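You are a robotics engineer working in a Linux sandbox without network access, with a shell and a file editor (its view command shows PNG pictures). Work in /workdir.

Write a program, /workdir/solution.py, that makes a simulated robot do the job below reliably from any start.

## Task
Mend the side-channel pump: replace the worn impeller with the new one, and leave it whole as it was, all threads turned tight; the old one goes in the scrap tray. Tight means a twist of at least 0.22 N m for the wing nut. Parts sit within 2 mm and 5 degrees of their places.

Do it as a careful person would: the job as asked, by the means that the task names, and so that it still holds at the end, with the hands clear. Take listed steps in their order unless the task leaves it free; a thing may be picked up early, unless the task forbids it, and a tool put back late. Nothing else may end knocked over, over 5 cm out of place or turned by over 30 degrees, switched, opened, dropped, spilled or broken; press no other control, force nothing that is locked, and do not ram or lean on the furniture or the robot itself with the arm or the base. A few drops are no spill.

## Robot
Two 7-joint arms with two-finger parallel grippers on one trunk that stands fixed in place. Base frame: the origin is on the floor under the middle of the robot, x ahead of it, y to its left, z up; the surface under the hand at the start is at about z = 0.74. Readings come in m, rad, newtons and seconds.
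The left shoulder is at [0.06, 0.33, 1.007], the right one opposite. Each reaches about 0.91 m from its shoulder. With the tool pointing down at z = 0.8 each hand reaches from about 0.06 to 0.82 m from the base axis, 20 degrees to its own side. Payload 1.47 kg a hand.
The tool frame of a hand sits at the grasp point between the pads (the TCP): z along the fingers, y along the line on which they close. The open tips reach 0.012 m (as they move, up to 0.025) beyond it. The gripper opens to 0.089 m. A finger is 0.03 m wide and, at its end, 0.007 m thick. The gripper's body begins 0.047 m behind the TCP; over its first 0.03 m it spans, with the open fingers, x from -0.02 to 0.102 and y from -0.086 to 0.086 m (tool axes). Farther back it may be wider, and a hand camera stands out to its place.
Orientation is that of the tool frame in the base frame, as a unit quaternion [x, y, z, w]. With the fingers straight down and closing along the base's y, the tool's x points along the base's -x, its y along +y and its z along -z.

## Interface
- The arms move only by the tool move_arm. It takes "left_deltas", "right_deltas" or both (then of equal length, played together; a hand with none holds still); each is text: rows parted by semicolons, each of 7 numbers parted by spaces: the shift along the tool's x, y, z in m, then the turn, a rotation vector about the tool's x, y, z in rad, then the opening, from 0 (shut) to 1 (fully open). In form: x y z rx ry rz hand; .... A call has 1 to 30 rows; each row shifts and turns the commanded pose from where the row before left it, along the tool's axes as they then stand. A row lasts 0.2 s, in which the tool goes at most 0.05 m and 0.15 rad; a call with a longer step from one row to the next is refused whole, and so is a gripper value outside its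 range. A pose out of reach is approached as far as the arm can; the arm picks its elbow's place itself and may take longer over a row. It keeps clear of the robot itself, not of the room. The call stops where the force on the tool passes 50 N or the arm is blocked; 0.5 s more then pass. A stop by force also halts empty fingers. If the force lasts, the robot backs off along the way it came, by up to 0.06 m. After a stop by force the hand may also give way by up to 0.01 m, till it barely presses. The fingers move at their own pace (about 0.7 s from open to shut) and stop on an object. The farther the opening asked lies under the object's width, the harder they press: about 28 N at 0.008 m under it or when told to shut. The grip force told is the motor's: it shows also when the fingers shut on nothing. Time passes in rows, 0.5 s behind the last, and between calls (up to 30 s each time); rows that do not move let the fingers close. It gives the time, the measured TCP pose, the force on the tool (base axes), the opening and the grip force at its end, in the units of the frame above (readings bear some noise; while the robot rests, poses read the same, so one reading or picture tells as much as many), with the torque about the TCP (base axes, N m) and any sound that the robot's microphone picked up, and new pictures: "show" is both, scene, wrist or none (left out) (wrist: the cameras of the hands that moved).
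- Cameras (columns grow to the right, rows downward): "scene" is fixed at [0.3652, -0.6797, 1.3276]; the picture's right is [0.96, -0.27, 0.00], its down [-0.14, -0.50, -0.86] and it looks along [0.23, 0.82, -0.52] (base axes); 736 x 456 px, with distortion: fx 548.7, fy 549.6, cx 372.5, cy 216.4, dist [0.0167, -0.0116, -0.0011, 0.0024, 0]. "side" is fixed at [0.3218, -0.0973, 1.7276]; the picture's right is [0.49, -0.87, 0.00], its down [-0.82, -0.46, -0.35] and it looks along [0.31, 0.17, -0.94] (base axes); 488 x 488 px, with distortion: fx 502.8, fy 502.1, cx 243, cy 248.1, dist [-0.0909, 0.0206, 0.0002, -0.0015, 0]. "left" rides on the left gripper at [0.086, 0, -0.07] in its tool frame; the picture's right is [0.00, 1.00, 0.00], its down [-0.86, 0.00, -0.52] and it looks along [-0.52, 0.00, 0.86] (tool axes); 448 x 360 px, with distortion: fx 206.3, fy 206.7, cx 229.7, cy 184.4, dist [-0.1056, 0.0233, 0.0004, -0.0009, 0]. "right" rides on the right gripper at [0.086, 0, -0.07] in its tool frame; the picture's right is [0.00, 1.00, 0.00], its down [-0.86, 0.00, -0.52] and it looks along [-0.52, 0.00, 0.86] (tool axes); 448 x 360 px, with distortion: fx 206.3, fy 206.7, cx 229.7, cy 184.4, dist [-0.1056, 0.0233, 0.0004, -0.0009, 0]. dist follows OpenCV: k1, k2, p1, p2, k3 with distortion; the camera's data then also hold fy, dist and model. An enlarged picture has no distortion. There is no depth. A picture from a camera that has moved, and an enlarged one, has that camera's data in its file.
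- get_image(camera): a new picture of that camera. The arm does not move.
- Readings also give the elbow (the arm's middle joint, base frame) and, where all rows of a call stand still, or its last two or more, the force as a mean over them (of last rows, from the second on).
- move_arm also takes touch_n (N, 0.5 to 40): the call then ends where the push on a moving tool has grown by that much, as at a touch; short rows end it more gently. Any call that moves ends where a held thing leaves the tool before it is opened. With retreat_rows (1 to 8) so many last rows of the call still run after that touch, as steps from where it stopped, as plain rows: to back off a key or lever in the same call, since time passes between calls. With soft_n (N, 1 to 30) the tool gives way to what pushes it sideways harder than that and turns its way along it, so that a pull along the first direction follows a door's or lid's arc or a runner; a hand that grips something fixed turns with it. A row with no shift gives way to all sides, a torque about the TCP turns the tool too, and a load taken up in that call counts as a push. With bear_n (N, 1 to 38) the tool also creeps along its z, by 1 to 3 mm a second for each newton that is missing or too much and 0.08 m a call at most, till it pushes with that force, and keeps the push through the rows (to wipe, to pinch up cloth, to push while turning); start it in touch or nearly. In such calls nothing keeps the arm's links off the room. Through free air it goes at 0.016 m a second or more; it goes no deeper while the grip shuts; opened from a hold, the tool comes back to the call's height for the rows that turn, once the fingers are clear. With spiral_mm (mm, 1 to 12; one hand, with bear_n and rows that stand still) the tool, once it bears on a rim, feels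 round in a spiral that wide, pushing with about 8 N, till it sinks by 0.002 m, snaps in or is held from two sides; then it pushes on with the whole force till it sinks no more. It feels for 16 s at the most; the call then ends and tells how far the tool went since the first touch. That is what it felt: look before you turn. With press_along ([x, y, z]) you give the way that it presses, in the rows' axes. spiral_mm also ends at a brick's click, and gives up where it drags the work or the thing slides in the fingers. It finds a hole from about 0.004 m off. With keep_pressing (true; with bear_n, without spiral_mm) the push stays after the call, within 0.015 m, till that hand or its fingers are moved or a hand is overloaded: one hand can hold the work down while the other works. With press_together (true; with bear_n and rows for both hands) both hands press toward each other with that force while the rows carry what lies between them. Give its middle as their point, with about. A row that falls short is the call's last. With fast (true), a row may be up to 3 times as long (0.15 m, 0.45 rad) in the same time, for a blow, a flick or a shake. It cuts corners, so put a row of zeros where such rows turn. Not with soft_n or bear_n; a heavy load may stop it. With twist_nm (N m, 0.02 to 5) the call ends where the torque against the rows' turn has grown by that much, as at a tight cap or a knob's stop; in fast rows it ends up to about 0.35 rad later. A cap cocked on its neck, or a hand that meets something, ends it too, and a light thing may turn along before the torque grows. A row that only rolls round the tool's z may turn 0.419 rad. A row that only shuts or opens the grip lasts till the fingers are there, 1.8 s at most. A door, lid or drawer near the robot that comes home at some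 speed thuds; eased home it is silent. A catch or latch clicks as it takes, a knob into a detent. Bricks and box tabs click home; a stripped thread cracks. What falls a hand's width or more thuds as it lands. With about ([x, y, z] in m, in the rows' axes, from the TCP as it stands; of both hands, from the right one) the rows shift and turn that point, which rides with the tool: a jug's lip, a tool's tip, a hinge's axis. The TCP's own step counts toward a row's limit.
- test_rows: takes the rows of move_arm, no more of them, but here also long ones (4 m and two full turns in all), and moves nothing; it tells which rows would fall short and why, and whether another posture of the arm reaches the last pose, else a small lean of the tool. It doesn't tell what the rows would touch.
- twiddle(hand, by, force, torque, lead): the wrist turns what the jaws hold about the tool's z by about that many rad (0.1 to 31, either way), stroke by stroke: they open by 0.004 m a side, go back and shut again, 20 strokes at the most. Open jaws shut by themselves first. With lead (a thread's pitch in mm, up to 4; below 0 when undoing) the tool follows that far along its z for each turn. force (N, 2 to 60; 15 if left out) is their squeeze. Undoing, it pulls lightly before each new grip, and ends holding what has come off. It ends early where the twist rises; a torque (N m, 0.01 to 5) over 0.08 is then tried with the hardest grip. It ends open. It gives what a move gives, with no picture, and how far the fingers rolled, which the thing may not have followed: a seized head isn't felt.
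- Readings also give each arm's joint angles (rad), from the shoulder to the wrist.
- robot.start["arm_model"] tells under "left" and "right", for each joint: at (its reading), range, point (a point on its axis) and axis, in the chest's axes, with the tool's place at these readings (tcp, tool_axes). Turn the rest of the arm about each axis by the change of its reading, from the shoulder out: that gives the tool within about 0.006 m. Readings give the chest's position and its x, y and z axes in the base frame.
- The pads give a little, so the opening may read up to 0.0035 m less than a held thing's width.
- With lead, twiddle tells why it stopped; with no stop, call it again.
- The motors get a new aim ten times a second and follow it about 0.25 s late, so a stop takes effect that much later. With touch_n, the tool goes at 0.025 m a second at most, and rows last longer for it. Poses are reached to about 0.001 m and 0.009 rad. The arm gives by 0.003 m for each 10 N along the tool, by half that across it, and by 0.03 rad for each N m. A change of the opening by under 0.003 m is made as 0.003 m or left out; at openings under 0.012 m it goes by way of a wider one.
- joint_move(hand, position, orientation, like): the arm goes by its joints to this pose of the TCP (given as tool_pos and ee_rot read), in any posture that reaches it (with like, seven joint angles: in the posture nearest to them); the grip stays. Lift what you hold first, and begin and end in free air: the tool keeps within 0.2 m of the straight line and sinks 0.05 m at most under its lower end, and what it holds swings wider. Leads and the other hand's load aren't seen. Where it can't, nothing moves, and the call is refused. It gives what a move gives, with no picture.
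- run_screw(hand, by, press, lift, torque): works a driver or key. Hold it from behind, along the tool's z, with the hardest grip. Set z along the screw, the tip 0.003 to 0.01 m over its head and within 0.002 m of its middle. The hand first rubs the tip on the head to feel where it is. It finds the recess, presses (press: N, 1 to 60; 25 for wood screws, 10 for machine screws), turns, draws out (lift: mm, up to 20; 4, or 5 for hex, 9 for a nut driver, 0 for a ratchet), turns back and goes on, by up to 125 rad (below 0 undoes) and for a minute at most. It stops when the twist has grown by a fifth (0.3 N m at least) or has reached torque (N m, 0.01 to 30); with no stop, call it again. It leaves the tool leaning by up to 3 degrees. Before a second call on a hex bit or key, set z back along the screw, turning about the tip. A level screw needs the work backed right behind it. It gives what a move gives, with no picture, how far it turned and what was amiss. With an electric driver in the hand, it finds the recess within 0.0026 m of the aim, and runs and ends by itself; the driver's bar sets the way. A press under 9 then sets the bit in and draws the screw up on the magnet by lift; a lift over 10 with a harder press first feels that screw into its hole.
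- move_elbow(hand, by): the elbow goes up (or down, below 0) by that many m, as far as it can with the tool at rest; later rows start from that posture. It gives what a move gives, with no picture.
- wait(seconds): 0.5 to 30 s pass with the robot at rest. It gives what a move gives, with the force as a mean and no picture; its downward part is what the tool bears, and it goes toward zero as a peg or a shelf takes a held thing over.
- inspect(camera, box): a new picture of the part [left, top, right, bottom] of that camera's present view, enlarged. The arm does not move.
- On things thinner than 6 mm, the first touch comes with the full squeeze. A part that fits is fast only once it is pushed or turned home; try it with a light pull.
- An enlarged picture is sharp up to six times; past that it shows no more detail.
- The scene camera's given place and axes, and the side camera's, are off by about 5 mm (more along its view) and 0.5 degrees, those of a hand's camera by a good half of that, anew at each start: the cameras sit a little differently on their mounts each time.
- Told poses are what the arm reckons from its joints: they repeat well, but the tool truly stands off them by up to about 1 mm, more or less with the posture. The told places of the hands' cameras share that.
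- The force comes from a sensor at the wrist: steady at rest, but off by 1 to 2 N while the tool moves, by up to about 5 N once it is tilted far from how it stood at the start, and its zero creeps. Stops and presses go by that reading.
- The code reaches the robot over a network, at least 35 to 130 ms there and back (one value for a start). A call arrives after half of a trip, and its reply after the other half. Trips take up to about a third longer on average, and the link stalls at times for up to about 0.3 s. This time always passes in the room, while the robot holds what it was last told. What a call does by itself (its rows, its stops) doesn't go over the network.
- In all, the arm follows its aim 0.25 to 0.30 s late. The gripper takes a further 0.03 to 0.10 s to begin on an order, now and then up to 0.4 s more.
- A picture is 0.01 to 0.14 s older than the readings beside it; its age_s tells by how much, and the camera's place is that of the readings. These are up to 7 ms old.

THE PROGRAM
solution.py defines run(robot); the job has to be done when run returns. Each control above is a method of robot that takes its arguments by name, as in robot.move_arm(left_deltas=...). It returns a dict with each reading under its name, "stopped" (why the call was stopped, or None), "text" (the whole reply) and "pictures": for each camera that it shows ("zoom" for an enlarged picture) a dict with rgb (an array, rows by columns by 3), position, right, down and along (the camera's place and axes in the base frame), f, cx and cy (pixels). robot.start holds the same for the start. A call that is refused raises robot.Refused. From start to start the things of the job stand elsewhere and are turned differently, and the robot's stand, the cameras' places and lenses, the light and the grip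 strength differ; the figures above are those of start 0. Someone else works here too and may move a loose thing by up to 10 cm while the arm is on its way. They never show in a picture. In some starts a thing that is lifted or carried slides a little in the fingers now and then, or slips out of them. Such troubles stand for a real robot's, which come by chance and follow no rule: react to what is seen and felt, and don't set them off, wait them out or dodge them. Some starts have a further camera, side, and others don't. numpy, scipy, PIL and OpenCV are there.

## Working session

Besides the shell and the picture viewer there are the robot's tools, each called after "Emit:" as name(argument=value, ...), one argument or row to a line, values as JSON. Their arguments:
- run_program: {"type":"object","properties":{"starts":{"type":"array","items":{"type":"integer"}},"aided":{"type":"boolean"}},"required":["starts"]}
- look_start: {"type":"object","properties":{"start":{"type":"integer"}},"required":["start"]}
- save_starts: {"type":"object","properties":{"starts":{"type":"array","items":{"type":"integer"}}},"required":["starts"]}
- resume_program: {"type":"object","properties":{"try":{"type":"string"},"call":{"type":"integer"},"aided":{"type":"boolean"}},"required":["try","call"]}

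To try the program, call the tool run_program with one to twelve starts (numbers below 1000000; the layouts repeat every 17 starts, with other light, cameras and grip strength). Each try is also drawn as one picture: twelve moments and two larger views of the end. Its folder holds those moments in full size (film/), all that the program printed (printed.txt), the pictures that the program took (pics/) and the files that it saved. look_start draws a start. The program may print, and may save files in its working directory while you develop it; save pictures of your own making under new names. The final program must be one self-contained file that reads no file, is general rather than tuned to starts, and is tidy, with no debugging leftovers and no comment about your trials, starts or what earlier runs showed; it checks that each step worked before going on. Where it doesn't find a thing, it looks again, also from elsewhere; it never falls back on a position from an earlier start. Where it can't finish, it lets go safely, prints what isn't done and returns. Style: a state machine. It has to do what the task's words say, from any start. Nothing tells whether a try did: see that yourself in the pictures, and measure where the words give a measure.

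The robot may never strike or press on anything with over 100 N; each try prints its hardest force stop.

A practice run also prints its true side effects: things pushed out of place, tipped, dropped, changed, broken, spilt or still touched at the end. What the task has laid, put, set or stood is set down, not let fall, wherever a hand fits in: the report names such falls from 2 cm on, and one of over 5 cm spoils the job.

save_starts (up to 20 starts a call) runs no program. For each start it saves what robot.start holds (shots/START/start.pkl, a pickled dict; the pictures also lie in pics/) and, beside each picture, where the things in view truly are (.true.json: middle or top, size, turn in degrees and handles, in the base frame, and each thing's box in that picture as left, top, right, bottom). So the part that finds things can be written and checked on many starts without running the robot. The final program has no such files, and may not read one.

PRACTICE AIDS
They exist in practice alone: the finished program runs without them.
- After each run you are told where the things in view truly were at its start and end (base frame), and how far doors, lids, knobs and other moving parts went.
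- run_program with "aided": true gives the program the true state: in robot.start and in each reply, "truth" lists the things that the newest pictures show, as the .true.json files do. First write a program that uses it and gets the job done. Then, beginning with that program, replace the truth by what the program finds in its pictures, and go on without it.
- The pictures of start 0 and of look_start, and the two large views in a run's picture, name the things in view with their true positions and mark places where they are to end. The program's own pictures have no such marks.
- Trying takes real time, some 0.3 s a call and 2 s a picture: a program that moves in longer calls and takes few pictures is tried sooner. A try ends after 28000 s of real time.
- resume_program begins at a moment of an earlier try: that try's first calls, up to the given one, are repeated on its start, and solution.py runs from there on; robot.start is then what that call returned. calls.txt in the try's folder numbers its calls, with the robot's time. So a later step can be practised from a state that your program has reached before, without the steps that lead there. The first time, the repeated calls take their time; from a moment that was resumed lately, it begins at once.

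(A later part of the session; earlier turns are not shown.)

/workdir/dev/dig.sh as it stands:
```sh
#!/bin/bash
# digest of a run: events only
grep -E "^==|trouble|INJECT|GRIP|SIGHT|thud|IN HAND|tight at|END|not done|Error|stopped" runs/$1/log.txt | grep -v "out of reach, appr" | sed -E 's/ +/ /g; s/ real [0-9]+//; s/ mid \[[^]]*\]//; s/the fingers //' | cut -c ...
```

Emit:
run_program(
  starts=[204,205,206,207,209,211,213,216,217,218,219,220],
  aided=true,
)

```text
start 204: the program ran to its end; ended at 1089 s after 642 calls; force stops 0; side effects: none; picture: runs/022_start204/film.png
truly, at the start (base frame, m): new impeller middle [0.596, -0.045, 0.754], turned -140.0 degrees; port plate middle [0.62, 0.15, 0.793], turned -90.0 degrees; pump cover middle [0.62, 0.15, 0.808], turned -90.0 degrees; wing nut middle [0.62, 0.212, 0.818], turned -90.0 degrees; wing nut middle [0.62, 0.088, 0.818], turned -90.0 degrees; worn impeller middle [0.62, 0.15, 0.784], turned -90.0 degrees; scrap tray top [0.64, -0.2, 0.744], turned 90.0 degrees; scrap tray middle [0.64, -0.2, 0.757], turned -90.0 degrees
truly, at the end (base frame, m): new impeller middle [0.62, 0.15, 0.784], turned -150.0 degrees; port plate middle [0.62, 0.15, 0.793], turned -90.0 degrees; pump cover middle [0.62, 0.15, 0.808], turned -90.0 degrees; wing nut middle [0.62, 0.212, 0.818], turned -19.0 degrees; wing nut middle [0.62, 0.088, 0.818], turned -44.0 degrees; worn impeller middle [0.639, -0.201, 0.758], turned -155.0 degrees; scrap tray top [0.64, -0.2, 0.744], turned 90.0 degrees; scrap tray middle [0.64, -0.2, 0.757], turned -90.0 degrees; leaflet middle [0.865, 0.191, 0.873], turned -88.0 degrees; carton of drain cocks middle [0.975, -0.47, 0.77], turned -95.0 degrees
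a wing nut is tight at 0.45 N m
a wing nut is tight at 0.50 N m
END 642 1089.0 real 1703

start 205: the program ran to its end; ended at 1289 s after 804 calls; force stops 0; side effects: none; picture: runs/022_start205/film.png
truly, at the start (base frame, m): new impeller middle [0.611, -0.13, 0.754], turned 169.0 degrees; port plate middle [0.67, 0.05, 0.793], turned -90.0 degrees; pump cover middle [0.67, 0.05, 0.808], turned -90.0 degrees; wing nut middle [0.67, 0.112, 0.818], turned -90.0 degrees; wing nut middle [0.67, -0.012, 0.818], turned -90.0 degrees; worn impeller middle [0.67, 0.05, 0.784], turned -90.0 degrees; scrap tray top [0.69, -0.3, 0.744], turned 90.0 degrees; scrap tray middle [0.69, -0.3, 0.757], turned -90.0 degrees
truly, at the end (base frame, m): new impeller middle [0.67, 0.05, 0.784], turned -151.0 degrees; port plate middle [0.67, 0.05, 0.793], turned -90.0 degrees; pump cover middle [0.615, 0.256, 0.759], turned -72.0 degrees; wing nut middle [0.524, 0.09, 0.75], turned -109.0 degrees; wing nut middle [0.674, 0.049, 0.808], turned -103.0 degrees; worn impeller middle [0.688, -0.3, 0.758], turned -123.0 degrees; scrap tray top [0.69, -0.3, 0.744], turned 90.0 degrees; scrap tray middle [0.69, -0.3, 0.757], turned -90.0 degrees
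not done: put the cover back; screw the wing nuts on; tighten the wing nuts
END 804 1289.1 real 2482

start 206: the program ran to its end; ended at 4673 s after 1556 calls; force stops 0; side effects: none; picture: runs/022_start206/film.png
truly, at the start (base frame, m): new impeller middle [0.723, 0.116, 0.754], turned -70.0 degrees; port plate middle [0.62, 0.15, 0.793], turned -90.0 degrees; pump cover middle [0.62, 0.15, 0.808], turned -90.0 degrees; wing nut middle [0.62, 0.212, 0.818], turned -90.0 degrees; wing nut middle [0.62, 0.088, 0.818], turned -90.0 degrees; worn impeller middle [0.62, 0.15, 0.784], turned -90.0 degrees; scrap tray top [0.64, -0.2, 0.744], turned 90.0 degrees; scrap tray middle [0.64, -0.2, 0.757], turned -90.0 degrees; leaflet middle [0.909, 0.196, 0.873], turned -100.0 degrees
truly, at the end (base frame, m): new impeller middle [0.62, 0.15, 0.784], turned -90.0 degrees; port plate middle [0.62, 0.151, 0.793], turned -90.0 degrees; pump cover middle [0.62, 0.15, 0.808], turned -90.0 degrees; wing nut middle [0.62, 0.212, 0.818], turned 158.0 degrees; wing nut middle [0.62, 0.088, 0.818], turned -38.0 degrees; worn impeller middle [0.638, -0.202, 0.758], turned -163.0 degrees; scrap tray top [0.64, -0.2, 0.744], turned 90.0 degrees; scrap tray middle [0.64, -0.2, 0.757], turned -90.0 degrees; carton of drain cocks middle [0.975, -0.47, 0.77], turned -95.0 degrees
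a wing nut is tight at 0.59 N m
a wing nut is tight at 0.47 N m
END 1556 4672.8 real 8334

start 207: the program ran to its end; ended at 1247 s after 555 calls; force stops 0; side effects: none; picture: runs/022_start207/film.png
truly, at the start (base frame, m): new impeller middle [0.446, -0.013, 0.754], turned 156.0 degrees; port plate middle [0.62, 0.15, 0.793], turned -90.0 degrees; pump cover middle [0.62, 0.15, 0.808], turned -90.0 degrees; wing nut middle [0.62, 0.212, 0.818], turned -90.0 degrees; wing nut middle [0.62, 0.088, 0.818], turned -90.0 degrees; worn impeller middle [0.62, 0.15, 0.784], turned -90.0 degrees; scrap tray top [0.64, -0.2, 0.744], turned 90.0 degrees; scrap tray middle [0.64, -0.2, 0.757], turned -90.0 degrees
truly, at the end (base frame, m): new impeller middle [0.62, 0.15, 0.784], turned -149.0 degrees; port plate middle [0.62, 0.15, 0.793], turned -90.0 degrees; pump cover middle [0.621, 0.15, 0.808], turned -90.0 degrees; wing nut middle [0.62, 0.212, 0.818], turned -22.0 degrees; wing nut middle [0.62, 0.088, 0.818], turned -29.0 degrees; worn impeller middle [0.642, -0.199, 0.758], turned -142.0 degrees; scrap tray top [0.64, -0.2, 0.744], turned 90.0 degrees; scrap tray middle [0.64, -0.2, 0.757], turned -90.0 degrees; leaflet middle [0.845, 0.164, 0.873], turned -91.0 degrees; carton of drain cocks middle [0.975, -0.47, 0.77], turned -95.0 degrees
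a wing nut is tight at 0.57 N m
a wing nut is tight at 0.44 N m
END 555 1247.2 real 2368

start 209: the program ran to its end; ended at 847 s after 481 calls; force stops 0; side effects: none; picture: runs/022_start209/film.png
truly, at the start (base frame, m): new impeller middle [0.647, -0.033, 0.754], turned -164.0 degrees; port plate middle [0.62, 0.15, 0.793], turned -90.0 degrees; pump cover middle [0.62, 0.15, 0.808], turned -90.0 degrees; wing nut middle [0.62, 0.212, 0.818], turned -90.0 degrees; wing nut middle [0.62, 0.088, 0.818], turned -90.0 degrees; worn impeller middle [0.62, 0.15, 0.784], turned -90.0 degrees; scrap tray top [0.64, -0.2, 0.744], turned 90.0 degrees; scrap tray middle [0.64, -0.2, 0.757], turned -90.0 degrees; leaflet middle [0.831, 0.05, 0.873], turned -95.0 degrees
truly, at the end (base frame, m): new impeller middle [0.62, 0.15, 0.784], turned -150.0 degrees; port plate middle [0.62, 0.151, 0.793], turned -90.0 degrees; pump cover middle [0.62, 0.15, 0.808], turned -90.0 degrees; wing nut middle [0.62, 0.212, 0.818], turned -19.0 degrees; wing nut middle [0.62, 0.088, 0.818], turned 145.0 degrees; worn impeller middle [0.637, -0.2, 0.758], turned -124.0 degrees; scrap tray top [0.64, -0.2, 0.744], turned 90.0 degrees; scrap tray middle [0.64, -0.2, 0.757], turned -90.0 degrees; carton of drain cocks middle [0.975, -0.47, 0.77], turned -95.0 degrees
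a wing nut is tight at 0.46 N m
a wing nut is tight at 0.43 N m
END 481 846.9 real 1428

start 211: the program ran to its end; ended at 1162 s after 609 calls; force stops 0; side effects: none; picture: runs/022_start211/film.png
truly, at the start (base frame, m): new impeller middle [0.675, -0.002, 0.754], turned 115.0 degrees; port plate middle [0.62, 0.15, 0.793], turned -90.0 degrees; pump cover middle [0.62, 0.15, 0.808], turned -90.0 degrees; wing nut middle [0.62, 0.212, 0.818], turned -90.0 degrees; wing nut middle [0.62, 0.088, 0.818], turned -90.0 degrees; worn impeller middle [0.62, 0.15, 0.784], turned -90.0 degrees; scrap tray top [0.64, -0.2, 0.744], turned 90.0 degrees; scrap tray middle [0.64, -0.2, 0.757], turned -90.0 degrees
truly, at the end (base frame, m): new impeller middle [0.62, 0.15, 0.784], turned 90.0 degrees; port plate middle [0.62, 0.15, 0.793], turned -90.0 degrees; pump cover middle [0.62, 0.151, 0.808], turned -90.0 degrees; wing nut middle [0.62, 0.212, 0.818], turned 159.0 degrees; wing nut middle [0.62, 0.088, 0.818], turned -38.0 degrees; worn impeller middle [0.637, -0.202, 0.758], turned -143.0 degrees; scrap tray top [0.64, -0.2, 0.744], turned 90.0 degrees; scrap tray middle [0.64, -0.2, 0.757], turned -90.0 degrees; carton of drain cocks middle [0.975, -0.47, 0.77], turned -95.0 degrees
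a wing nut is tight at 0.53 N m
a wing nut is tight at 0.47 N m
END 609 1162.2 real 1969

start 213: the program ran to its end; ended at 1146 s after 579 calls; force stops 0; side effects: none; picture: runs/022_start213/film.png
truly, at the start (base frame, m): new impeller middle [0.691, -0.038, 0.754], turned 90.0 degrees; port plate middle [0.62, 0.1, 0.793], turned -90.0 degrees; pump cover middle [0.62, 0.1, 0.808], turned -90.0 degrees; wing nut middle [0.62, 0.162, 0.818], turned -90.0 degrees; wing nut middle [0.62, 0.038, 0.818], turned -90.0 degrees; worn impeller middle [0.62, 0.1, 0.784], turned -90.0 degrees; scrap tray top [0.64, -0.25, 0.744], turned 90.0 degrees; scrap tray middle [0.64, -0.25, 0.757], turned -90.0 degrees
truly, at the end (base frame, m): new impeller middle [0.62, 0.1, 0.784], turned 150.0 degrees; port plate middle [0.62, 0.1, 0.793], turned -90.0 degrees; pump cover middle [0.621, 0.1, 0.808], turned -90.0 degrees; wing nut middle [0.62, 0.162, 0.818], turned 170.0 degrees; wing nut middle [0.62, 0.038, 0.818], turned -42.0 degrees; worn impeller middle [0.637, -0.252, 0.758], turned -129.0 degrees; scrap tray top [0.64, -0.25, 0.744], turned 90.0 degrees; scrap tray middle [0.64, -0.25, 0.757], turned -90.0 degrees; carton of drain cocks middle [0.975, -0.52, 0.77], turned -95.0 degrees
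a wing nut is tight at 0.52 N m
a wing nut is tight at 0.46 N m
END 579 1146.4 real 2085

start 216: the program ran to its end; ended at 1141 s after 620 calls; force stops 0; side effects: none; picture: runs/022_start216/film.png
truly, at the start (base frame, m): new impeller middle [0.648, 0.023, 0.754], turned -74.0 degrees; port plate middle [0.62, 0.15, 0.793], turned -90.0 degrees; pump cover middle [0.62, 0.15, 0.808], turned -90.0 degrees; wing nut middle [0.62, 0.212, 0.818], turned -90.0 degrees; wing nut middle [0.62, 0.088, 0.818], turned -90.0 degrees; scrap tray top [0.64, -0.2, 0.744], turned 90.0 degrees; scrap tray middle [0.64, -0.2, 0.757], turned -90.0 degrees
truly, at the end (base frame, m): new impeller middle [0.648, 0.023, 0.754], turned -74.0 degrees; port plate middle [0.57, 0.36, 0.749], turned -71.0 degrees; pump cover middle [0.485, 0.053, 0.759], turned -105.0 degrees; wing nut middle [0.479, 0.15, 0.75], turned -111.0 degrees; wing nut middle [0.495, 0.245, 0.75], turned -14.0 degrees; worn impeller middle [0.414, 0.199, 0.754], turned 41.0 degrees; scrap tray top [0.64, -0.2, 0.744], turned 90.0 degrees; leaflet middle [0.832, 0.26, 0.873], turned -88.0 degrees; scrap tray middle [0.64, -0.2, 0.757], turned -90.0 degrees; carton of drain cocks middle [0.975, -0.47, 0.77], turned -95.0 degrees
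not done: put the worn impeller in the scrap tray; put the new impeller on the shaft; put the port plate back; put the cover back; screw the wing nuts on; tighten the wing nuts
END 620 1141.1 real 1748

start 217: the program ran to its end; ended at 1070 s after 498 calls; force stops 0; side effects: none; picture: runs/022_start217/film.png
truly, at the start (base frame, m): new impeller middle [0.504, 0.106, 0.754], turned 136.0 degrees; port plate middle [0.62, 0.25, 0.793], turned -90.0 degrees; pump cover middle [0.62, 0.25, 0.808], turned -90.0 degrees; wing nut middle [0.62, 0.312, 0.818], turned -90.0 degrees; wing nut middle [0.62, 0.188, 0.818], turned -90.0 degrees; worn impeller middle [0.62, 0.25, 0.784], turned -90.0 degrees; scrap tray top [0.64, -0.1, 0.744], turned 90.0 degrees; scrap tray middle [0.64, -0.1, 0.757], turned -90.0 degrees
truly, at the end (base frame, m): new impeller middle [0.62, 0.25, 0.784], turned 152.0 degrees; port plate middle [0.621, 0.25, 0.793], turned -90.0 degrees; pump cover middle [0.621, 0.25, 0.808], turned -90.0 degrees; wing nut middle [0.62, 0.312, 0.818], turned 171.0 degrees; wing nut middle [0.62, 0.188, 0.818], turned 154.0 degrees; worn impeller middle [0.642, -0.104, 0.758], turned -120.0 degrees; scrap tray top [0.64, -0.1, 0.744], turned 90.0 degrees; leaflet middle [0.849, 0.275, 0.873], turned -103.0 degrees; scrap tray middle [0.64, -0.1, 0.757], turned -90.0 degrees
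a wing nut is tight at 0.52 N m
a wing nut is tight at 0.45 N m
END 498 1069.8 real 2233

start 218: the program ran to its end; ended at 1143 s after 491 calls; force stops 0; side effects: none; picture: runs/022_start218/film.png
truly, at the start (base frame, m): new impeller middle [0.609, 0.062, 0.754], turned -98.0 degrees; port plate middle [0.72, 0.2, 0.793], turned -90.0 degrees; pump cover middle [0.72, 0.2, 0.808], turned -90.0 degrees; wing nut middle [0.72, 0.262, 0.818], turned -90.0 degrees; wing nut middle [0.72, 0.138, 0.818], turned -90.0 degrees; worn impeller middle [0.72, 0.2, 0.784], turned -90.0 degrees; scrap tray top [0.74, -0.15, 0.744], turned 90.0 degrees; scrap tray middle [0.74, -0.15, 0.757], turned -90.0 degrees
truly, at the end (base frame, m): new impeller middle [0.72, 0.2, 0.784], turned -88.0 degrees; port plate middle [0.72, 0.201, 0.793], turned -90.0 degrees; pump cover middle [0.72, 0.201, 0.808], turned -90.0 degrees; wing nut middle [0.72, 0.262, 0.818], turned -14.0 degrees; wing nut middle [0.72, 0.138, 0.818], turned 149.0 degrees; worn impeller middle [0.737, -0.149, 0.758], turned -140.0 degrees; scrap tray top [0.74, -0.15, 0.744], turned 90.0 degrees; leaflet middle [0.943, 0.313, 0.873], turned -97.0 degrees; scrap tray middle [0.74, -0.15, 0.757], turned -90.0 degrees
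a wing nut is tight at 0.51 N m
a wing nut is tight at 0.44 N m
END 491 1142.8 real 2393

start 219: the program ran to its end; ended at 759 s after 407 calls; force stops 0; side effects: none; picture: runs/022_start219/film.png
truly, at the start (base frame, m): new impeller middle [0.71, -0.015, 0.754], turned -85.0 degrees; port plate middle [0.62, 0.15, 0.793], turned -90.0 degrees; pump cover middle [0.62, 0.15, 0.808], turned -90.0 degrees; wing nut middle [0.62, 0.212, 0.818], turned -90.0 degrees; wing nut middle [0.62, 0.088, 0.818], turned -90.0 degrees; worn impeller middle [0.62, 0.15, 0.784], turned -90.0 degrees; scrap tray top [0.64, -0.2, 0.744], turned 90.0 degrees; scrap tray middle [0.64, -0.2, 0.757], turned -90.0 degrees
truly, at the end (base frame, m): new impeller middle [0.62, 0.15, 0.784], turned -30.0 degrees; port plate middle [0.416, 0.172, 0.75], turned -106.0 degrees; pump cover middle [0.452, 0.014, 0.759], turned -111.0 degrees; wing nut middle [0.44, 0.138, 0.753], turned 167.0 degrees; wing nut middle [0.486, 0.17, 0.75], turned 172.0 degrees; worn impeller middle [0.639, -0.196, 0.758], turned -125.0 degrees; scrap tray top [0.64, -0.2, 0.744], turned 90.0 degrees; scrap tray middle [0.64, -0.2, 0.757], turned -90.0 degrees; carton of drain cocks middle [0.975, -0.47, 0.77], turned -95.0 degrees
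not done: put the port plate back; put the cover back; screw the wing nuts on; tighten the wing nuts
END 407 758.7 real 1443

start 220: the program ran to its end; ended at 904 s after 474 calls; force stops 0; side effects: none; picture: runs/022_start220/film.png
truly, at the start (base frame, m): new impeller middle [0.478, 0.011, 0.754], turned 66.0 degrees; port plate middle [0.62, 0.05, 0.793], turned -90.0 degrees; pump cover middle [0.62, 0.05, 0.808], turned -90.0 degrees; wing nut middle [0.62, 0.112, 0.818], turned -90.0 degrees; wing nut middle [0.62, -0.012, 0.818], turned -90.0 degrees; worn impeller middle [0.62, 0.05, 0.784], turned -90.0 degrees; scrap tray top [0.635, -0.16, 0.744], turned 0.0 degrees; scrap tray middle [0.635, -0.16, 0.757], turned 180.0 degrees
truly, at the end (base frame, m): new impeller middle [0.62, 0.05, 0.784], turned 90.0 degrees; port plate middle [0.621, 0.05, 0.793], turned -90.0 degrees; pump cover middle [0.62, 0.05, 0.808], turned -90.0 degrees; wing nut middle [0.62, 0.112, 0.818], turned 150.0 degrees; wing nut middle [0.62, -0.012, 0.818], turned -44.0 degrees; worn impeller middle [0.636, -0.163, 0.758], turned -131.0 degrees; scrap tray top [0.635, -0.16, 0.744], turned 0.0 degrees; scrap tray middle [0.635, -0.16, 0.757], turned 180.0 degrees
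a wing nut is tight at 0.59 N m
a wing nut is tight at 0.56 N m
END 474 904.3 real 1565
```

```bash
cd /workdir; dev/dig.sh 022_start219 170 | tail -42
```

```text
 GRIP new impeller left w24 pitch -0 det 0.0 play 20 slant 0 wind 39 lean 20 gap 20.0
 SIGHT new impeller True [477.8 272.4 740. ] y29.8 t0.0 low 740.0 [([0.477, 0.272, 0.754], -60.0, 0)]
 GRIP new impeller left w24 pitch -0 det 0.0 play 20 slant 0 wind 38 lean 0 gap 20.0
 IN HAND True new impeller [-0.27 -0.66 41.63] askew 0.2
 SIGHT new impeller True [621.6 150.3 770. ] y59.7 t0.5 low 769.7 [([0.62, 0.15, 0.784], -30.0, 0)]
== fit_plate call 274 t=466.0
 SIGHT port plate True [375.3 179. 740. ] y-4.1 t0.0 low 740.0 [([0.374, 0.179, 0.749], -94.0, 0)]
 GRIP port plate left w42 pitch -0 det 0.0 play 20 slant 0 wind 41 lean 0 gap 20.0
 INJECT port plate row 7 travel<insert
trouble: the port plate slipped out of (injected)
== fit_plate call 283 t=483.6
 SIGHT port plate False [([0.415, 0.172, 0.75], -105.0, 178)]
 SIGHT port plate False [([0.415, 0.172, 0.75], -105.0, 178)]
 SIGHT port plate True [416.2 171.9 753.1] y-15.7 t2.6 low 751.2 [([0.415, 0.172, 0.75], -105.0, 178)]
 GRIP port plate left w42 pitch -0 det 0.0 play 20 slant 3 wind 318 lean 0 gap 20.0
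trouble: didn't close on the port plate
== fit_plate call 331 t=641.6
 SIGHT port plate True [416. 169.3 743.3] y-16.6 t4.1 low 740.0 [([0.416, 0.172, 0.75], -106.0, 178)]
 GRIP port plate left w42 pitch -0 det 0.0 play 20 slant 4 wind 28 lean 0 gap 20.0
trouble: met something on their way to the port plate
== fit_plate call 342 t=660.0
 SIGHT port plate True [416.6 172.6 753.6] y-16.1 t2.0 low 751.5 [([0.416, 0.172, 0.75], -106.0, 178)]
 GRIP port plate left w42 pitch -0 det 0.0 play 20 slant 2 wind 58 lean 0 gap 19.9
trouble: didn't close on the port plate
== fit_plate call 355 t=679.1
 SIGHT port plate True [416.7 172.5 753.4] y-16.2 t1.6 low 751.7 [([0.416, 0.172, 0.75], -106.0, 178)]
 GRIP port plate left w42 pitch -0 det 0.0 play 20 slant 2 wind 288 lean 0 gap 20.0
trouble: didn't close on the port plate
== fit_plate call 368 t=699.6
 SIGHT port plate True [416.8 172.2 752.6] y-16.5 t3.4 low 750.0 [([0.416, 0.172, 0.75], -106.0, 178)]
 GRIP port plate left w42 pitch -0 det 0.0 play 20 slant 3 wind 257 lean 0 gap 20.0
trouble: didn't close on the port plate
== fit_plate call 380 t=718.5
 SIGHT port plate True [417.6 171.5 752.8] y-16.4 t3.1 low 750.5 [([0.416, 0.172, 0.75], -106.0, 178)]
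 GRIP port plate left w42 pitch -0 det 0.0 play 20 slant 3 wind 87 lean 0 gap 20.0
trouble: didn't close on the port plate
== fit_plate call 394 t=736.8
 SIGHT port plate True [417.5 171.6 753.5] y-16.2 t1.8 low 751.4 [([0.416, 0.172, 0.75], -106.0, 178)]
 GRIP port plate left w42 pitch -0 det 0.0 play 20 slant 2 wind 118 lean 0 gap 18.2
trouble: didn't close on the port plate
not done: put the port plate back; put the cover back; screw the wing nuts on; tighten the wing nuts
END 407 758.7
```

```bash
cd /workdir && dev/dig.sh 022_start216 170 | sed -n '/scrap_worn/,$p' | head -70
```

```text
== scrap_worn call 167 t=308.7
 SIGHT worn impeller True [619.4 149.9 770.3] y-0.1 t0.2 low 770.2 [([0.62, 0.15, 0.784], -90.0, 0)]
 GRIP worn impeller left w24 pitch -0 det 0.0 play 20 slant 0 wind 328 lean 0 gap 3.7
 INJECT worn impeller row 6 travel<set_down
 ! 177 move_arm ['heard: thud']
trouble: the worn impeller slipped out of (injected)
== scrap_worn call 178 t=326.5
 SIGHT worn impeller True [401.6 199.2 740. ] y-22.3 t0.0 low 740.0 [([0.403, 0.199, 0.754], -112.0, 0)]
 GRIP worn impeller right w24 pitch -0 det 0.0 play 20 slant 0 wind 39 lean 0 gap 20.0
 ! 187 move_arm ['stopped in row 4 (right hand): the held thing left the tool']
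trouble: the worn impeller slipped out of the fingers
== scrap_worn call 188 t=345.1
 SIGHT worn impeller False [([0.434, 0.112, 0.754], 162.0, 180)]
 SIGHT worn impeller True [433.8 112.2 768.1] y-108.6 t179.6 low 740.0 [([0.434, 0.112, 0.754], 162.0, 180)]
 GRIP worn impeller right w62 pitch 160 det 10.5 play 20 slant 20 wind 54 lean 0 gap 8.6
 SIGHT worn impeller True [412.9 200.2 768.1] y160.8 t179.7 low 740.0 [([0.413, 0.2, 0.754], 131.0, 180)]
 GRIP worn impeller right w62 pitch 160 det 10.5 play 20 slant 20 wind 31 lean 0 gap 20.0
 SIGHT worn impeller True [412.5 199.4 768.1] y100.3 t179.6 low 740.0 [([0.413, 0.199, 0.754], 70.0, 180)]
 GRIP worn impeller right w62 pitch 160 det 10.5 play 20 slant 20 wind 31 lean 0 gap 20.0
 SIGHT worn impeller True [412.7 199. 768.1] y160.7 t179.6 low 740.0 [([0.413, 0.199, 0.754], 11.0, 180)]
 GRIP worn impeller right w62 pitch 160 det 10.5 play 20 slant 20 wind 31 lean 0 gap 20.0
 SIGHT worn impeller True [410.5 200.6 768. ] y-79.1 t179.8 low 740.0 [([0.411, 0.2, 0.754], -49.0, 180)]
 GRIP worn impeller right w62 pitch 160 det 10.5 play 20 slant 20 wind 31 lean 0 gap 20.0
 SIGHT worn impeller True [413.9 199.1 768.1] y-19.7 t179.7 low 740.0 [([0.414, 0.199, 0.754], -110.0, 180)]
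trouble: the worn impeller can't be got squarely into the right hand
== scrap_worn call 287 t=532.1
 SIGHT worn impeller True [413.9 199.1 768. ] y-19.8 t179.8 low 740.0 [([0.414, 0.199, 0.754], -110.0, 180)]
 GRIP worn impeller right w62 pitch 160 det 10.5 play 20 slant 20 wind 31 lean 0 gap 20.0
 SIGHT worn impeller True [411.6 199.7 768.1] y100.5 t179.7 low 740.0 [([0.412, 0.199, 0.754], -169.0, 180)]
 GRIP worn impeller right w62 pitch -160 det 10.5 play 20 slant 20 wind 31 lean 0 gap 18.5
 SIGHT worn impeller True [426.7 190.1 768.1] y160.4 t179.6 low 740.0 [([0.427, 0.19, 0.754], 131.0, 180)]
 GRIP worn impeller right w62 pitch 160 det 10.5 play 20 slant 20 wind 30 lean 0 gap 13.7
 SIGHT worn impeller True [413.9 198.5 768.1] y160.6 t179.6 low 740.0 [([0.414, 0.198, 0.754], 71.0, 180)]
 GRIP worn impeller right w62 pitch 160 det 10.5 play 20 slant 20 wind 31 lean 0 gap 20.0
 SIGHT worn impeller True [412. 201. 768.1] y-139.6 t179.7 low 740.0 [([0.413, 0.201, 0.754], 11.0, 180)]
 GRIP worn impeller right w62 pitch 160 det 10.5 play 20 slant 20 wind 31 lean 0 gap 20.0
 SIGHT worn impeller True [410.6 201.3 768.1] y39.9 t179.7 low 740.0 [([0.411, 0.201, 0.754], -50.0, 180)]
trouble: the worn impeller can't be got squarely into the right hand
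== scrap_worn call 382 t=701.5
 SIGHT worn impeller True [410.5 201.5 768. ] y39.9 t179.8 low 740.0 [([0.411, 0.201, 0.754], -50.0, 180)]
 GRIP worn impeller right w62 pitch 160 det 10.5 play 20 slant 20 wind 32 lean 0 gap 20.0
 ! 395 move_arm ['stopped in row 4 (right hand): the held thing left the tool']
trouble: the worn impeller slipped out of the fingers
== scrap_worn call 396 t=721.7
 SIGHT worn impeller True [411. 189.9 768.1] y-140.5 t179.6 low 740.0 [([0.411, 0.19, 0.754], -50.0, 180)]
 GRIP worn impeller right w62 pitch 160 det 10.5 play 20 slant 20 wind 32 lean 0 gap 19.6
 SIGHT worn impeller True [411.7 200.1 768.1] y40.8 t179.7 low 740.0 [([0.412, 0.2, 0.754], -109.0, 180)]
 GRIP worn impeller right w62 pitch 160 det 10.5 play 20 slant 20 wind 31 lean 0 gap 20.0
 ! 425 move_arm ['heard: thud', 'stopped in row 4 (right hand): the held thing left the tool']
trouble: the worn impeller slipped out of the fingers
== scrap_worn call 426 t=777.5
 SIGHT worn impeller False [([0.378, 0.184, 0.754], -98.0, 180)]
 SIGHT worn impeller True [377.3 184.9 768.1] y-8.0 t179.7 low 740.0 [([0.378, 0.184, 0.754], -98.0, 180)]
 GRIP worn impeller right w62 pitch -160 det 10.5 play 20 slant 20 wind 51 lean 0 gap 20.0
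 SIGHT worn impeller True [427.5 189.2 768.1] y-49.3 t179.6 low 740.0 [([0.428, 0.189, 0.754], -139.0, 180)]
 GRIP worn impeller right w62 pitch 160 det 10.5 play 20 slant 20 wind 29 lean 0 gap 12.9
 SIGHT worn impeller True [412.5 200.7 768.1] y10.6 t179.5 low 740.0 [([0.413, 0.2, 0.754], 161.0, 180)]
 GRIP worn impeller right w62 pitch 160 det 10.5 play 20 slant 20 wind 31 lean 0 gap 20.0
 SIGHT worn impeller True [412.5 200.5 768.1] y10.5 t179.7 low 740.0 [([0.413, 0.2, 0.754], 101.0, 180)]
 GRIP worn impeller right w62 pitch 160 det 10.5 play 20 slant 20 wind 31 lean 0 gap 20.0
 SIGHT worn impeller True [414.2 199.9 768.1] y-109.3 t179.6 low 740.0 [([0.415, 0.199, 0.754], 41.0, 180)]
 GRIP worn impeller right w62 pitch 160 det 10.5 play 20 slant 20 wind 31 lean 0 gap 20.0
 SIGHT worn impeller True [411.4 200.2 768.1] y130.3 t179.7 low 740.0 [([0.412, 0.2, 0.754], -20.0, 180)]
trouble: the worn impeller can't be got squarely into the right hand
== scrap_worn call 526 t=968.8
 SIGHT worn impeller True [411.6 199.9 768. ] y130.3 t179.8 low 740.0 [([0.412, 0.2, 0.754], -20.0, 180)]
 GRIP worn impeller right w62 pitch 160 det 10.5 play 20 slant 20 wind 31 lean 0 gap 20.0
 SIGHT worn impeller True [413.1 199.5 768.1] y130.4 t179.5 low 740.0 [([0.414, 0.199, 0.754], -80.0, 180)]
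 GRIP worn impeller right w62 pitch 160 det 10.5 play 20 slant 20 wind 31 lean 0 gap 20.0
 SIGHT worn impeller True [414.1 198.3 768.1] y-169.2 t179.6 low 740.0 [([0.414, 0.198, 0.754], -139.0, 180)]
```

```bash
cd /workdir && dev/dig.sh 022_start205 190 | grep -n "" | sed -n '1,400p' | awk -F: '/==/{s=$0} {print}' | grep -vE "GRIP|IN HAND" | tail -75 | cut -d: -f2- | cut -c1-160
```

```text
trouble: the wing nut slipped out of (injected)
== undo_nuts call 75 t=131.8
 SIGHT wing nut True [542.7 -1.2 740. ] y-96.1 t0.0 low 740.0 [([0.67, 0.112, 0.818], -90.0, 0), ([0.543, 0.0, 0.75], -96.0, 0)]
== undo_nuts call 79 t=135.1
== lift_cover call 117 t=225.9
 SIGHT cover True [670. 48.5 788.6] y0.1 t0.6 low 787.9 [([0.67, 0.05, 0.808], -90.0, 0)]
 INJECT cover row 0 travel<set_down
trouble: the cover slipped out of (injected)
== lift_cover call 128 t=240.9
 SIGHT cover False [([0.654, 0.049, 0.826], -84.0, 30)]
 SIGHT cover True [663.9 48.7 810.3] y6.7 t30.2 low 788.7 [([0.654, 0.049, 0.826], -84.0, 30)]
== lift_plate call 157 t=311.1
 SIGHT port plate True [670. 49.4 783.1] y0.4 t0.2 low 782.9 [([0.67, 0.05, 0.793], -90.0, 0)]
 INJECT port plate row 4 travel<set_down
trouble: the port plate slipped out of (injected)
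== lift_plate call 168 t=329.7
 SIGHT port plate True [532.3 -9.8 740. ] y-11.0 t0.0 low 740.0 [([0.533, -0.009, 0.749], -101.0, 0)]
== scrap_worn call 171 t=332.2
 SIGHT worn impeller True [670.1 49.5 769.8] y0.4 t0.4 low 769.5 [([0.67, 0.05, 0.784], -90.0, 0)]
 SIGHT worn impeller True [450.1 59.3 740. ] y-13.8 t0.0 low 740.0 [([0.451, 0.061, 0.754], -104.0, 0)]
 INJECT worn impeller row 3 travel<lay_in_tray
trouble: the worn impeller slipped out of (injected)
== scrap_worn call 195 t=381.6
 SIGHT worn impeller False [([0.484, -0.038, 0.758], -92.0, 7)]
 SIGHT worn impeller True [483.6 -38.1 743.4] y-1.6 t6.2 low 740.0 [([0.484, -0.038, 0.758], -92.0, 7)]
 SIGHT worn impeller True [ 685.8 -300. 744. ] y-33.4 t0.0 low 744.0 [([0.688, -0.3, 0.758], -123.0, 0)]
 SIGHT scrap tray True [ 687.1 -299.3 739.9] y0.1 t0.0 low 739.9 [([0.69, -0.3, 0.757], -90.0, 0)]
== fit_new call 228 t=432.9
 SIGHT new impeller True [ 609.3 -130.3 740. ] y19.4 t0.0 low 740.0 [([0.611, -0.13, 0.754], 169.0, 0)]
 SIGHT new impeller True [452.2 58.9 740. ] y40.5 t0.0 low 740.0 [([0.452, 0.06, 0.754], -170.0, 0)]
 INJECT new impeller row 1 travel<insert
trouble: the new impeller slipped out of (injected)
== fit_new call 254 t=483.1
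 SIGHT new impeller True [452.1 56.2 740. ] y48.9 t0.0 low 740.0 [([0.452, 0.057, 0.754], -162.0, 0)]
 SIGHT new impeller True [670. 49.2 769.9] y59.3 t0.4 low 769.6 [([0.67, 0.05, 0.784], -151.0, 0)]
== fit_plate call 273 t=508.6
 SIGHT port plate True [532.3 -9.6 740. ] y-11.1 t0.0 low 739.9 [([0.533, -0.008, 0.749], -101.0, 0)]
 SIGHT port plate True [670.3 49.3 783.7] y0.5 t0.1 low 783.6 [([0.67, 0.05, 0.793], -90.0, 0)]
== fit_cover call 290 t=534.3
 SIGHT cover True [614.6 254.5 740. ] y27.5 t0.0 low 740.0 [([0.615, 0.256, 0.759], -63.0, 0)]
 ! 349 move_arm ['the left tool went since the first touch: [-0.0039, 0.0002, -0.0003]', 'stopped in row 3 (left hand): it sank and bears again, or is held from
trouble: stopped in row 3 (left hand): it sank and bears again, or is held from two sides; the commanded pose is now the measured one
== fit_cover call 355 t=623.7
 SIGHT cover True [615.1 255.7 740. ] y25.9 t0.0 low 740.0 [([0.615, 0.257, 0.759], -65.0, 0)]
 ! 411 move_arm ['the left tool went since the first touch: [-0.0023, 0.0006, -0.0001]', 'stopped in row 3 (left hand): it sank and bears again, or is held from
trouble: stopped in row 3 (left hand): it sank and bears again, or is held from two sides; the commanded pose is now the measured one
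 INJECT cover row 0 travel<set_down
trouble: the cover slipped out of (injected)
== fit_cover call 415 t=704.6
 SIGHT cover False [([0.669, 0.05, 0.822], -90.0, 5)]
 SIGHT cover True [670.2 48.7 802.2] y0.4 t5.1 low 798.4 [([0.669, 0.05, 0.822], -90.0, 5)]
 ! 491 move_arm ['the left tool went since the first touch: [-0.0016, 0.001, -0.0002]', 'stopped in row 3 (left hand): it sank and bears again, or is held from 
trouble: stopped in row 3 (left hand): it sank and bears again, or is held from two sides; the commanded pose is now the measured one
== fit_cover call 497 t=850.3
 SIGHT cover True [615.1 254.9 740. ] y18.0 t0.0 low 740.0 [([0.615, 0.256, 0.759], -73.0, 0)]
 ! 554 move_arm ['the left tool went since the first touch: [-0.0025, 0.0014, -0.0005]', 'stopped in row 3 (left hand): it sank and bears again, or is held from
trouble: stopped in row 3 (left hand): it sank and bears again, or is held from two sides; the commanded pose is now the measured one
== fit_cover call 560 t=939.5
 SIGHT cover True [614.2 254.6 740. ] y18.4 t0.0 low 740.0 [([0.614, 0.256, 0.759], -72.0, 0)]
 ! 615 move_arm ['the left tool went since the first touch: [-0.0022, 0.0006, -0.0003]', 'stopped in row 3 (left hand): it sank and bears again, or is held from
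trouble: stopped in row 3 (left hand): it sank and bears again, or is held from two sides; the commanded pose is now the measured one
== fit_cover call 621 t=1027.3
 SIGHT cover True [615.3 255.1 740. ] y17.7 t0.0 low 740.0 [([0.616, 0.256, 0.759], -73.0, 0)]
 ! 677 move_arm ['the left tool went since the first touch: [-0.0025, 0.001, -0.0004]', 'stopped in row 3 (left hand): it sank and bears again, or is held from 
trouble: stopped in row 3 (left hand): it sank and bears again, or is held from two sides; the commanded pose is now the measured one
== fit_cover call 683 t=1116.0
 SIGHT cover True [613.6 254.6 740. ] y18.2 t0.0 low 740.0 [([0.614, 0.256, 0.759], -72.0, 0)]
 ! 735 move_arm ['the left tool went since the first touch: [-0.0029, 0.0006, -0.0004]', 'stopped in row 3 (left hand): it sank and bears again, or is held from
trouble: stopped in row 3 (left hand): it sank and bears again, or is held from two sides; the commanded pose is now the measured one
== fit_cover call 741 t=1198.9
 SIGHT cover True [614.5 255.3 740. ] y18.5 t0.0 low 740.0 [([0.614, 0.256, 0.759], -72.0, 0)]
 ! 796 move_arm ['the left tool went since the first touch: [-0.002, 0.0011, -0.0004]', 'stopped in row 3 (left hand): it sank and bears again, or is held from 
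trouble: stopped in row 3 (left hand): it sank and bears again, or is held from two sides; the commanded pose is now the measured one
not done: put the cover back; screw the wing nuts on; tighten the wing nuts
END 804 1289.1
```

```bash
cd /workdir && grep -E "^==|^trouble" runs/022_start206/log.txt | cut -c1-110 | awk '/^==/{printf "\n%s", $0; next} {printf "  <%s>", substr($0,10)}'
```

```text
== survey call 0 t=None real 0
== calibrate call 17 t=19.6 real 32
== undo_nuts call 38 t=39.7 real 62  <the wing nut slipped out of the fingers (injected)>
== undo_nuts call 75 t=125.5 real 209  <the wing nut wasn't found>
== undo_nuts call 218 t=660.3 real 1660  <the wing nut wasn't found>
== undo_nuts call 372 t=1242.1 real 2733  <the wing nut wasn't found>
== undo_nuts call 542 t=1834.8 real 3787  <the wing nut wasn't found>
== undo_nuts call 696 t=2422.6 real 4828  <the wing nut wasn't found>
== undo_nuts call 833 t=2908.7 real 5710  <the wing nut wasn't found>
== undo_nuts call 980 t=3466.7 real 6633
== undo_nuts call 1098 t=3886.1 real 7306
== lift_cover call 1138 t=3975.6 real 7395
== lift_plate call 1151 t=3996.6 real 7418  <the port plate slipped out of the fingers (injected)>
== lift_plate call 1162 t=4012.9 real 7433
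== scrap_worn call 1186 t=4049.7 real 7471  <the worn impeller slipped out of the fingers (injected)>
== scrap_worn call 1197 t=4066.3 real 7488
== fit_new call 1231 t=4122.6 real 7571
== fit_plate call 1256 t=4158.4 real 7621  <the port plate slipped out of the fingers (injected)>
== fit_plate call 1265 t=4176.1 real 7640
== fit_cover call 1299 t=4220.4 real 7690
== run_nuts_on call 1317 t=4245.4 real 7715  <the wing nut slipped out of the fingers>
== run_nuts_on call 1331 t=4270.2 real 7739  <the fingers met something on their way to the wing nut>
== run_nuts_on call 1349 t=4301.1 real 7777  <the fingers met something on their way to the wing nut>
== run_nuts_on call 1359 t=4318.3 real 7793  <the fingers didn't close on the wing nut>
== run_nuts_on call 1372 t=4338.5 real 7813
== run_nuts_on call 1429 t=4457.5 real 7999
== tighten call 1490 t=4586.9 real 8160
== tighten call 1523 t=4630.4 real 8248
```

```bash
cd /workdir && sed -n '/== undo_nuts call 75/,/== undo_nuts call 218/p' runs/022_start206/log.txt | grep -E "SIGHT|recog|overlook" | cut -c1-150 | sed -E 's/ j\[.*//' | awk '{printf "%s\n", $0}' | head -90; sed -n '/== undo_nuts call 980/,/== undo_nuts call 1098/p' runs/022_start206/log.txt | grep -E "SIGHT|GRIP" | cut -c1-190
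```

```text
     recog v15 wing nut [482.5 158.3 754.8] y84.1 t156.5 = 0.48 (m 0.48)
   SIGHT wing nut False [([0.62, 0.212, 0.818], -90.0, 0), ([0.481, 0.159, 0.75], 83.0, 180)]
   view 17 #87 left overlook<search
     recog v18 wing nut [482.5 155.7 753.1] y-91.4 t153.3 = 0.45 (m 0.45)
     recog v19 wing nut [ 577.2 -189.5  761.7] y101.3 t147.0 = 0.36 (m 0.36)
     recog v20 wing nut [227.   89.  749.4] y16.2 t54.7 = 0.34 (m 0.34)
     recog v21 wing nut [213.   16.7 746.8] y-48.5 t53.1 = 0.48 (m 0.48)
     recog v22 wing nut [213.  -56.9 746.9] y17.2 t53.3 = 0.29 (m 0.29)
     recog v23 wing nut [220.1  28.7 753.9] y4.3 t90.5 = 0.28 (m 0.28)
   SIGHT wing nut False [([0.62, 0.212, 0.818], -90.0, 0), ([0.481, 0.159, 0.75], 83.0, 180)]
     recog v24 wing nut [484.3 153.7 750.1] y-92.0 t161.7 = 0.47 (m 0.47)
   SIGHT wing nut False [([0.62, 0.212, 0.818], -90.0, 0), ([0.481, 0.159, 0.75], 83.0, 180)]
     recog v27 wing nut [ 582.9 -185.1  756.8] y83.0 t154.8 = 0.38 (m 0.38)
   SIGHT wing nut False [([0.62, 0.212, 0.818], -90.0, 0), ([0.481, 0.159, 0.75], 83.0, 180)]
     recog v28 wing nut [554.2 145.8 747. ] y165.4 t0.0 = 0.00 (m 0.22)
     recog v29 wing nut [603.9 203.3 747. ] y63.4 t0.0 = 0.00 (m 0.24)
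     recog v30 wing nut [559.1  69.4 794.5] y-80.6 t106.6 = 0.38 (m 0.38)
     recog v31 wing nut [705.9 135.6 747. ] y173.4 t0.0 = 0.00 (m 0.21)
     recog v32 wing nut [640.6 235.5 770.2] y-111.1 t147.2 = 0.35 (m 0.35)
     recog v33 wing nut [699.4  99.3 747. ] y169.7 t0.0 = 0.00 (m 0.24)
     recog v34 wing nut [544.   60.4 795.3] y-60.2 t103.4 = 0.26 (m 0.26)
   SIGHT wing nut False [([0.62, 0.212, 0.818], -90.0, 0), ([0.481, 0.159, 0.75], 83.0, 180)]
     recog v35 wing nut [594.  138.5 747. ] y105.1 t0.0 = 0.00 (m 0.24)
     recog v36 wing nut [588.5 225.6 755.3] y-49.4 t151.1 = 0.39 (m 0.39)
     recog v37 wing nut [624.1  89.9 814. ] y0.0 t146.2 = 0.44 (m 0.44)
     recog v38 wing nut [652.7 171.1 747. ] y114.9 t0.0 = 0.00 (m 0.27)
     recog v39 wing nut [633.2 200.4 747. ] y124.9 t0.0 = 0.00 (m 0.24)
     recog v40 wing nut [637.3  98.6 747. ] y60.8 t0.0 = 0.30 (m 0.30)
     recog v41 wing nut [596.   92.9 807.8] y118.5 t149.9 = 0.00 (m 0.38)
   SIGHT wing nut False [([0.62, 0.212, 0.818], -90.0, 0), ([0.481, 0.159, 0.75], 83.0, 180)]
     recog v42 wing nut [570.8 235.3 740.7] y142.5 t157.4 = 0.35 (m 0.35)
   SIGHT wing nut False [([0.62, 0.212, 0.818], -90.0, 0), ([0.481, 0.159, 0.75], 83.0, 180)]
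   view 43 #139 left overlook<search
     recog v44 wing nut [481.4 159.3 759.4] y-96.9 t163.9 = 0.69 (m 0.69)
     recog v45 wing nut [485.2 160.1 750.9] y-69.9 t154.5 = 0.56 (m 0.56)
   SIGHT wing nut False [([0.62, 0.212, 0.818], -90.0, 0), ([0.481, 0.159, 0.75], 83.0, 180)]
   view 47 #150 left overlook<search
     recog v48 wing nut [480.3 158.7 763.2] y-89.9 t158.4 = 0.46 (m 0.46)
     recog v49 wing nut [227.6 501.  750.1] y-17.7 t61.8 = 0.46 (m 0.46)
     recog v50 wing nut [205.3 416.3 747.8] y-14.7 t58.9 = 0.79 (m 0.79)
     recog v51 wing nut [189.2 436.7 745.7] y-103.7 t57.2 = 0.25 (m 0.25)
   SIGHT wing nut False [([0.62, 0.212, 0.818], -90.0, 0), ([0.481, 0.159, 0.75], 83.0, 180)]
     recog v52 wing nut [485.3 159.9 751.3] y-91.8 t154.3 = 0.54 (m 0.54)
   SIGHT wing nut False [([0.62, 0.212, 0.818], -90.0, 0), ([0.481, 0.159, 0.75], 83.0, 180)]
     recog v54 wing nut [224.8 531.  747.5] y77.7 t63.6 = 0.00 (m 0.20)
   SIGHT wing nut False [([0.62, 0.212, 0.818], -90.0, 0), ([0.481, 0.159, 0.75], 83.0, 180)]
   view 55 #172 left overlook<search
     recog v56 wing nut [481.1 158.5 758.2] y80.8 t151.5 = 0.41 (m 0.41)
     recog v57 wing nut [ 597.1 -133.7  740. ] y159.0 t0.0 = 0.00 (m 0.22)
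     recog v58 wing nut [486.5 160.5 748.6] y-120.6 t153.5 = 0.43 (m 0.43)
   SIGHT wing nut False [([0.62, 0.212, 0.818], -90.0, 0), ([0.481, 0.159, 0.75], 83.0, 180)]
   view 59 #180 left overlook<search
     recog v60 wing nut [571.7 994.5 740. ] y57.2 t0.0 = 0.19 (m 0.19)
     recog v61 wing nut [ 601.9 1011.5  740. ] y5.0 t0.0 = 0.20 (m 0.20)
   view 62 #186 right overlook<search
     recog v63 wing nut [792.1   1.4 749.5] y0.8 t33.0 = 0.34 (m 0.34)
     recog v64 wing nut [ 580.7 -170.1  740. ] y87.6 t0.0 = 0.00 (m 0.32)
     recog v65 wing nut [ 581.9 -231.1  740. ] y97.2 t0.0 = 0.00 (m 0.26)
     recog v66 wing nut [ 579.5 -201.4  740. ] y91.3 t0.0 = 0.00 (m 0.31)
     recog v67 wing nut [ 578.4 -204.2  738. ] y-90.2 t9.0 = 0.36 (m 0.36)
     recog v68 wing nut [ 577.5 -213.2  760.2] y-90.1 t152.2 = 0.38 (m 0.38)
   SIGHT wing nut False [([0.62, 0.212, 0.818], -90.0, 0), ([0.481, 0.159, 0.75], 83.0, 180)]
   view 69 #197 right overlook<search
     recog v70 wing nut [ 222.7 -411.4  752.6] y1.8 t63.6 = 0.38 (m 0.38)
     recog v71 wing nut [ 220.5 -442.5  748.8] y-86.2 t63.6 = 0.38 (m 0.38)
     recog v72 wing nut [ 571.4 -186.3  759. ] y-96.6 t147.8 = 0.33 (m 0.33)
     recog v73 wing nut [ 572.8 -176.4  741.7] y-144.7 t58.8 = 0.36 (m 0.36)
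     recog v74 wing nut [799.4   3.5 743.9] y9.5 t35.7 = 0.37 (m 0.37)
     recog v75 wing nut [ 199.2 -423.7  770.2] y103.2 t119.5 = 0.42 (m 0.42)
   SIGHT wing nut False [([0.62, 0.212, 0.818], -90.0, 0), ([0.481, 0.159, 0.75], 83.0, 180)]
     recog v76 wing nut [ 200.9 -412.3  759.2] y-71.4 t67.0 = 0.43 (m 0.43)
   SIGHT wing nut False [([0.62, 0.212, 0.818], -90.0, 0), ([0.481, 0.159, 0.75], 83.0, 180)]
     recog v77 wing nut [771.9  18.2 754.4] y173.4 t63.6 = 0.52 (m 0.52)
   SIGHT wing nut False [([0.62, 0.212, 0.818], -90.0, 0), ([0.481, 0.159, 0.75], 83.0, 180)]
     recog v79 wing nut [ 574.4 -186.5  766.6] y89.9 t152.6 = 0.45 (m 0.45)
   SIGHT wing nut False [([0.62, 0.212, 0.818], -90.0, 0), ([0.481, 0.159, 0.75], 83.0, 180)]
   SIGHT wing nut False [([0.62, 0.212, 0.818], -90.0, 0), ([0.481, 0.159, 0.75], 83.0, 180)]
   SIGHT wing nut False [([0.62, 0.212, 0.818], -90.0, 0), ([0.481, 0.159, 0.75], 83.0, 180)]
   SIGHT wing nut False [([0.62, 0.212, 0.818], -90.0, 0), ([0.481, 0.159, 0.75], 83.0, 180)]
   SIGHT wing nut False [([0.62, 0.212, 0.818], -90.0, 0), ([0.481, 0.159, 0.75], 83.0, 180)]
   SIGHT wing nut False [([0.62, 0.212, 0.818], -90.0, 0), ([0.481, 0.159, 0.75], 83.0, 180)]
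   SIGHT wing nut False [([0.62, 0.212, 0.818], -90.0, 0), ([0.481, 0.159, 0.75], 83.0, 180)]
   SIGHT wing nut False [([0.62, 0.212, 0.818], -90.0, 0), ([0.481, 0.159, 0.75], 83.0, 180)]
   SIGHT wing nut False [([0.62, 0.212, 0.818], -90.0, 0), ([0.481, 0.159, 0.75], 83.0, 180)]
   SIGHT wing nut False [([0.62, 0.212, 0.818], -90.0, 0), ([0.481, 0.159, 0.75], 83.0, 180)]
   SIGHT wing nut False [([0.62, 0.212, 0.818], -90.0, 0), ([0.481, 0.159, 0.75], 83.0, 180)]
   SIGHT wing nut False [([0.62, 0.212, 0.818], -90.0, 0), ([0.481, 0.159, 0.75], 83.0, 180)]
   SIGHT wing nut False [([0.62, 0.212, 0.818], -90.0, 0), ([0.481, 0.159, 0.75], 83.0, 180)]
   SIGHT wing nut False [([0.62, 0.212, 0.818], -90.0, 0), ([0.481, 0.159, 0.75], 83.0, 180)]
   SIGHT wing nut True [481.7 160.7 761.4] y-96.2 t177.7 mid [481.5 160.3 751. ] low 740.0 [([0.62, 0.212, 0.818], -90.0, 0), ([0.481, 0.159, 0.75], 83.0, 180)]
   GRIP wing nut left w17 pitch -178 det 14.1 play 20 slant 0 wind 292 lean 0 gap 15.4
```

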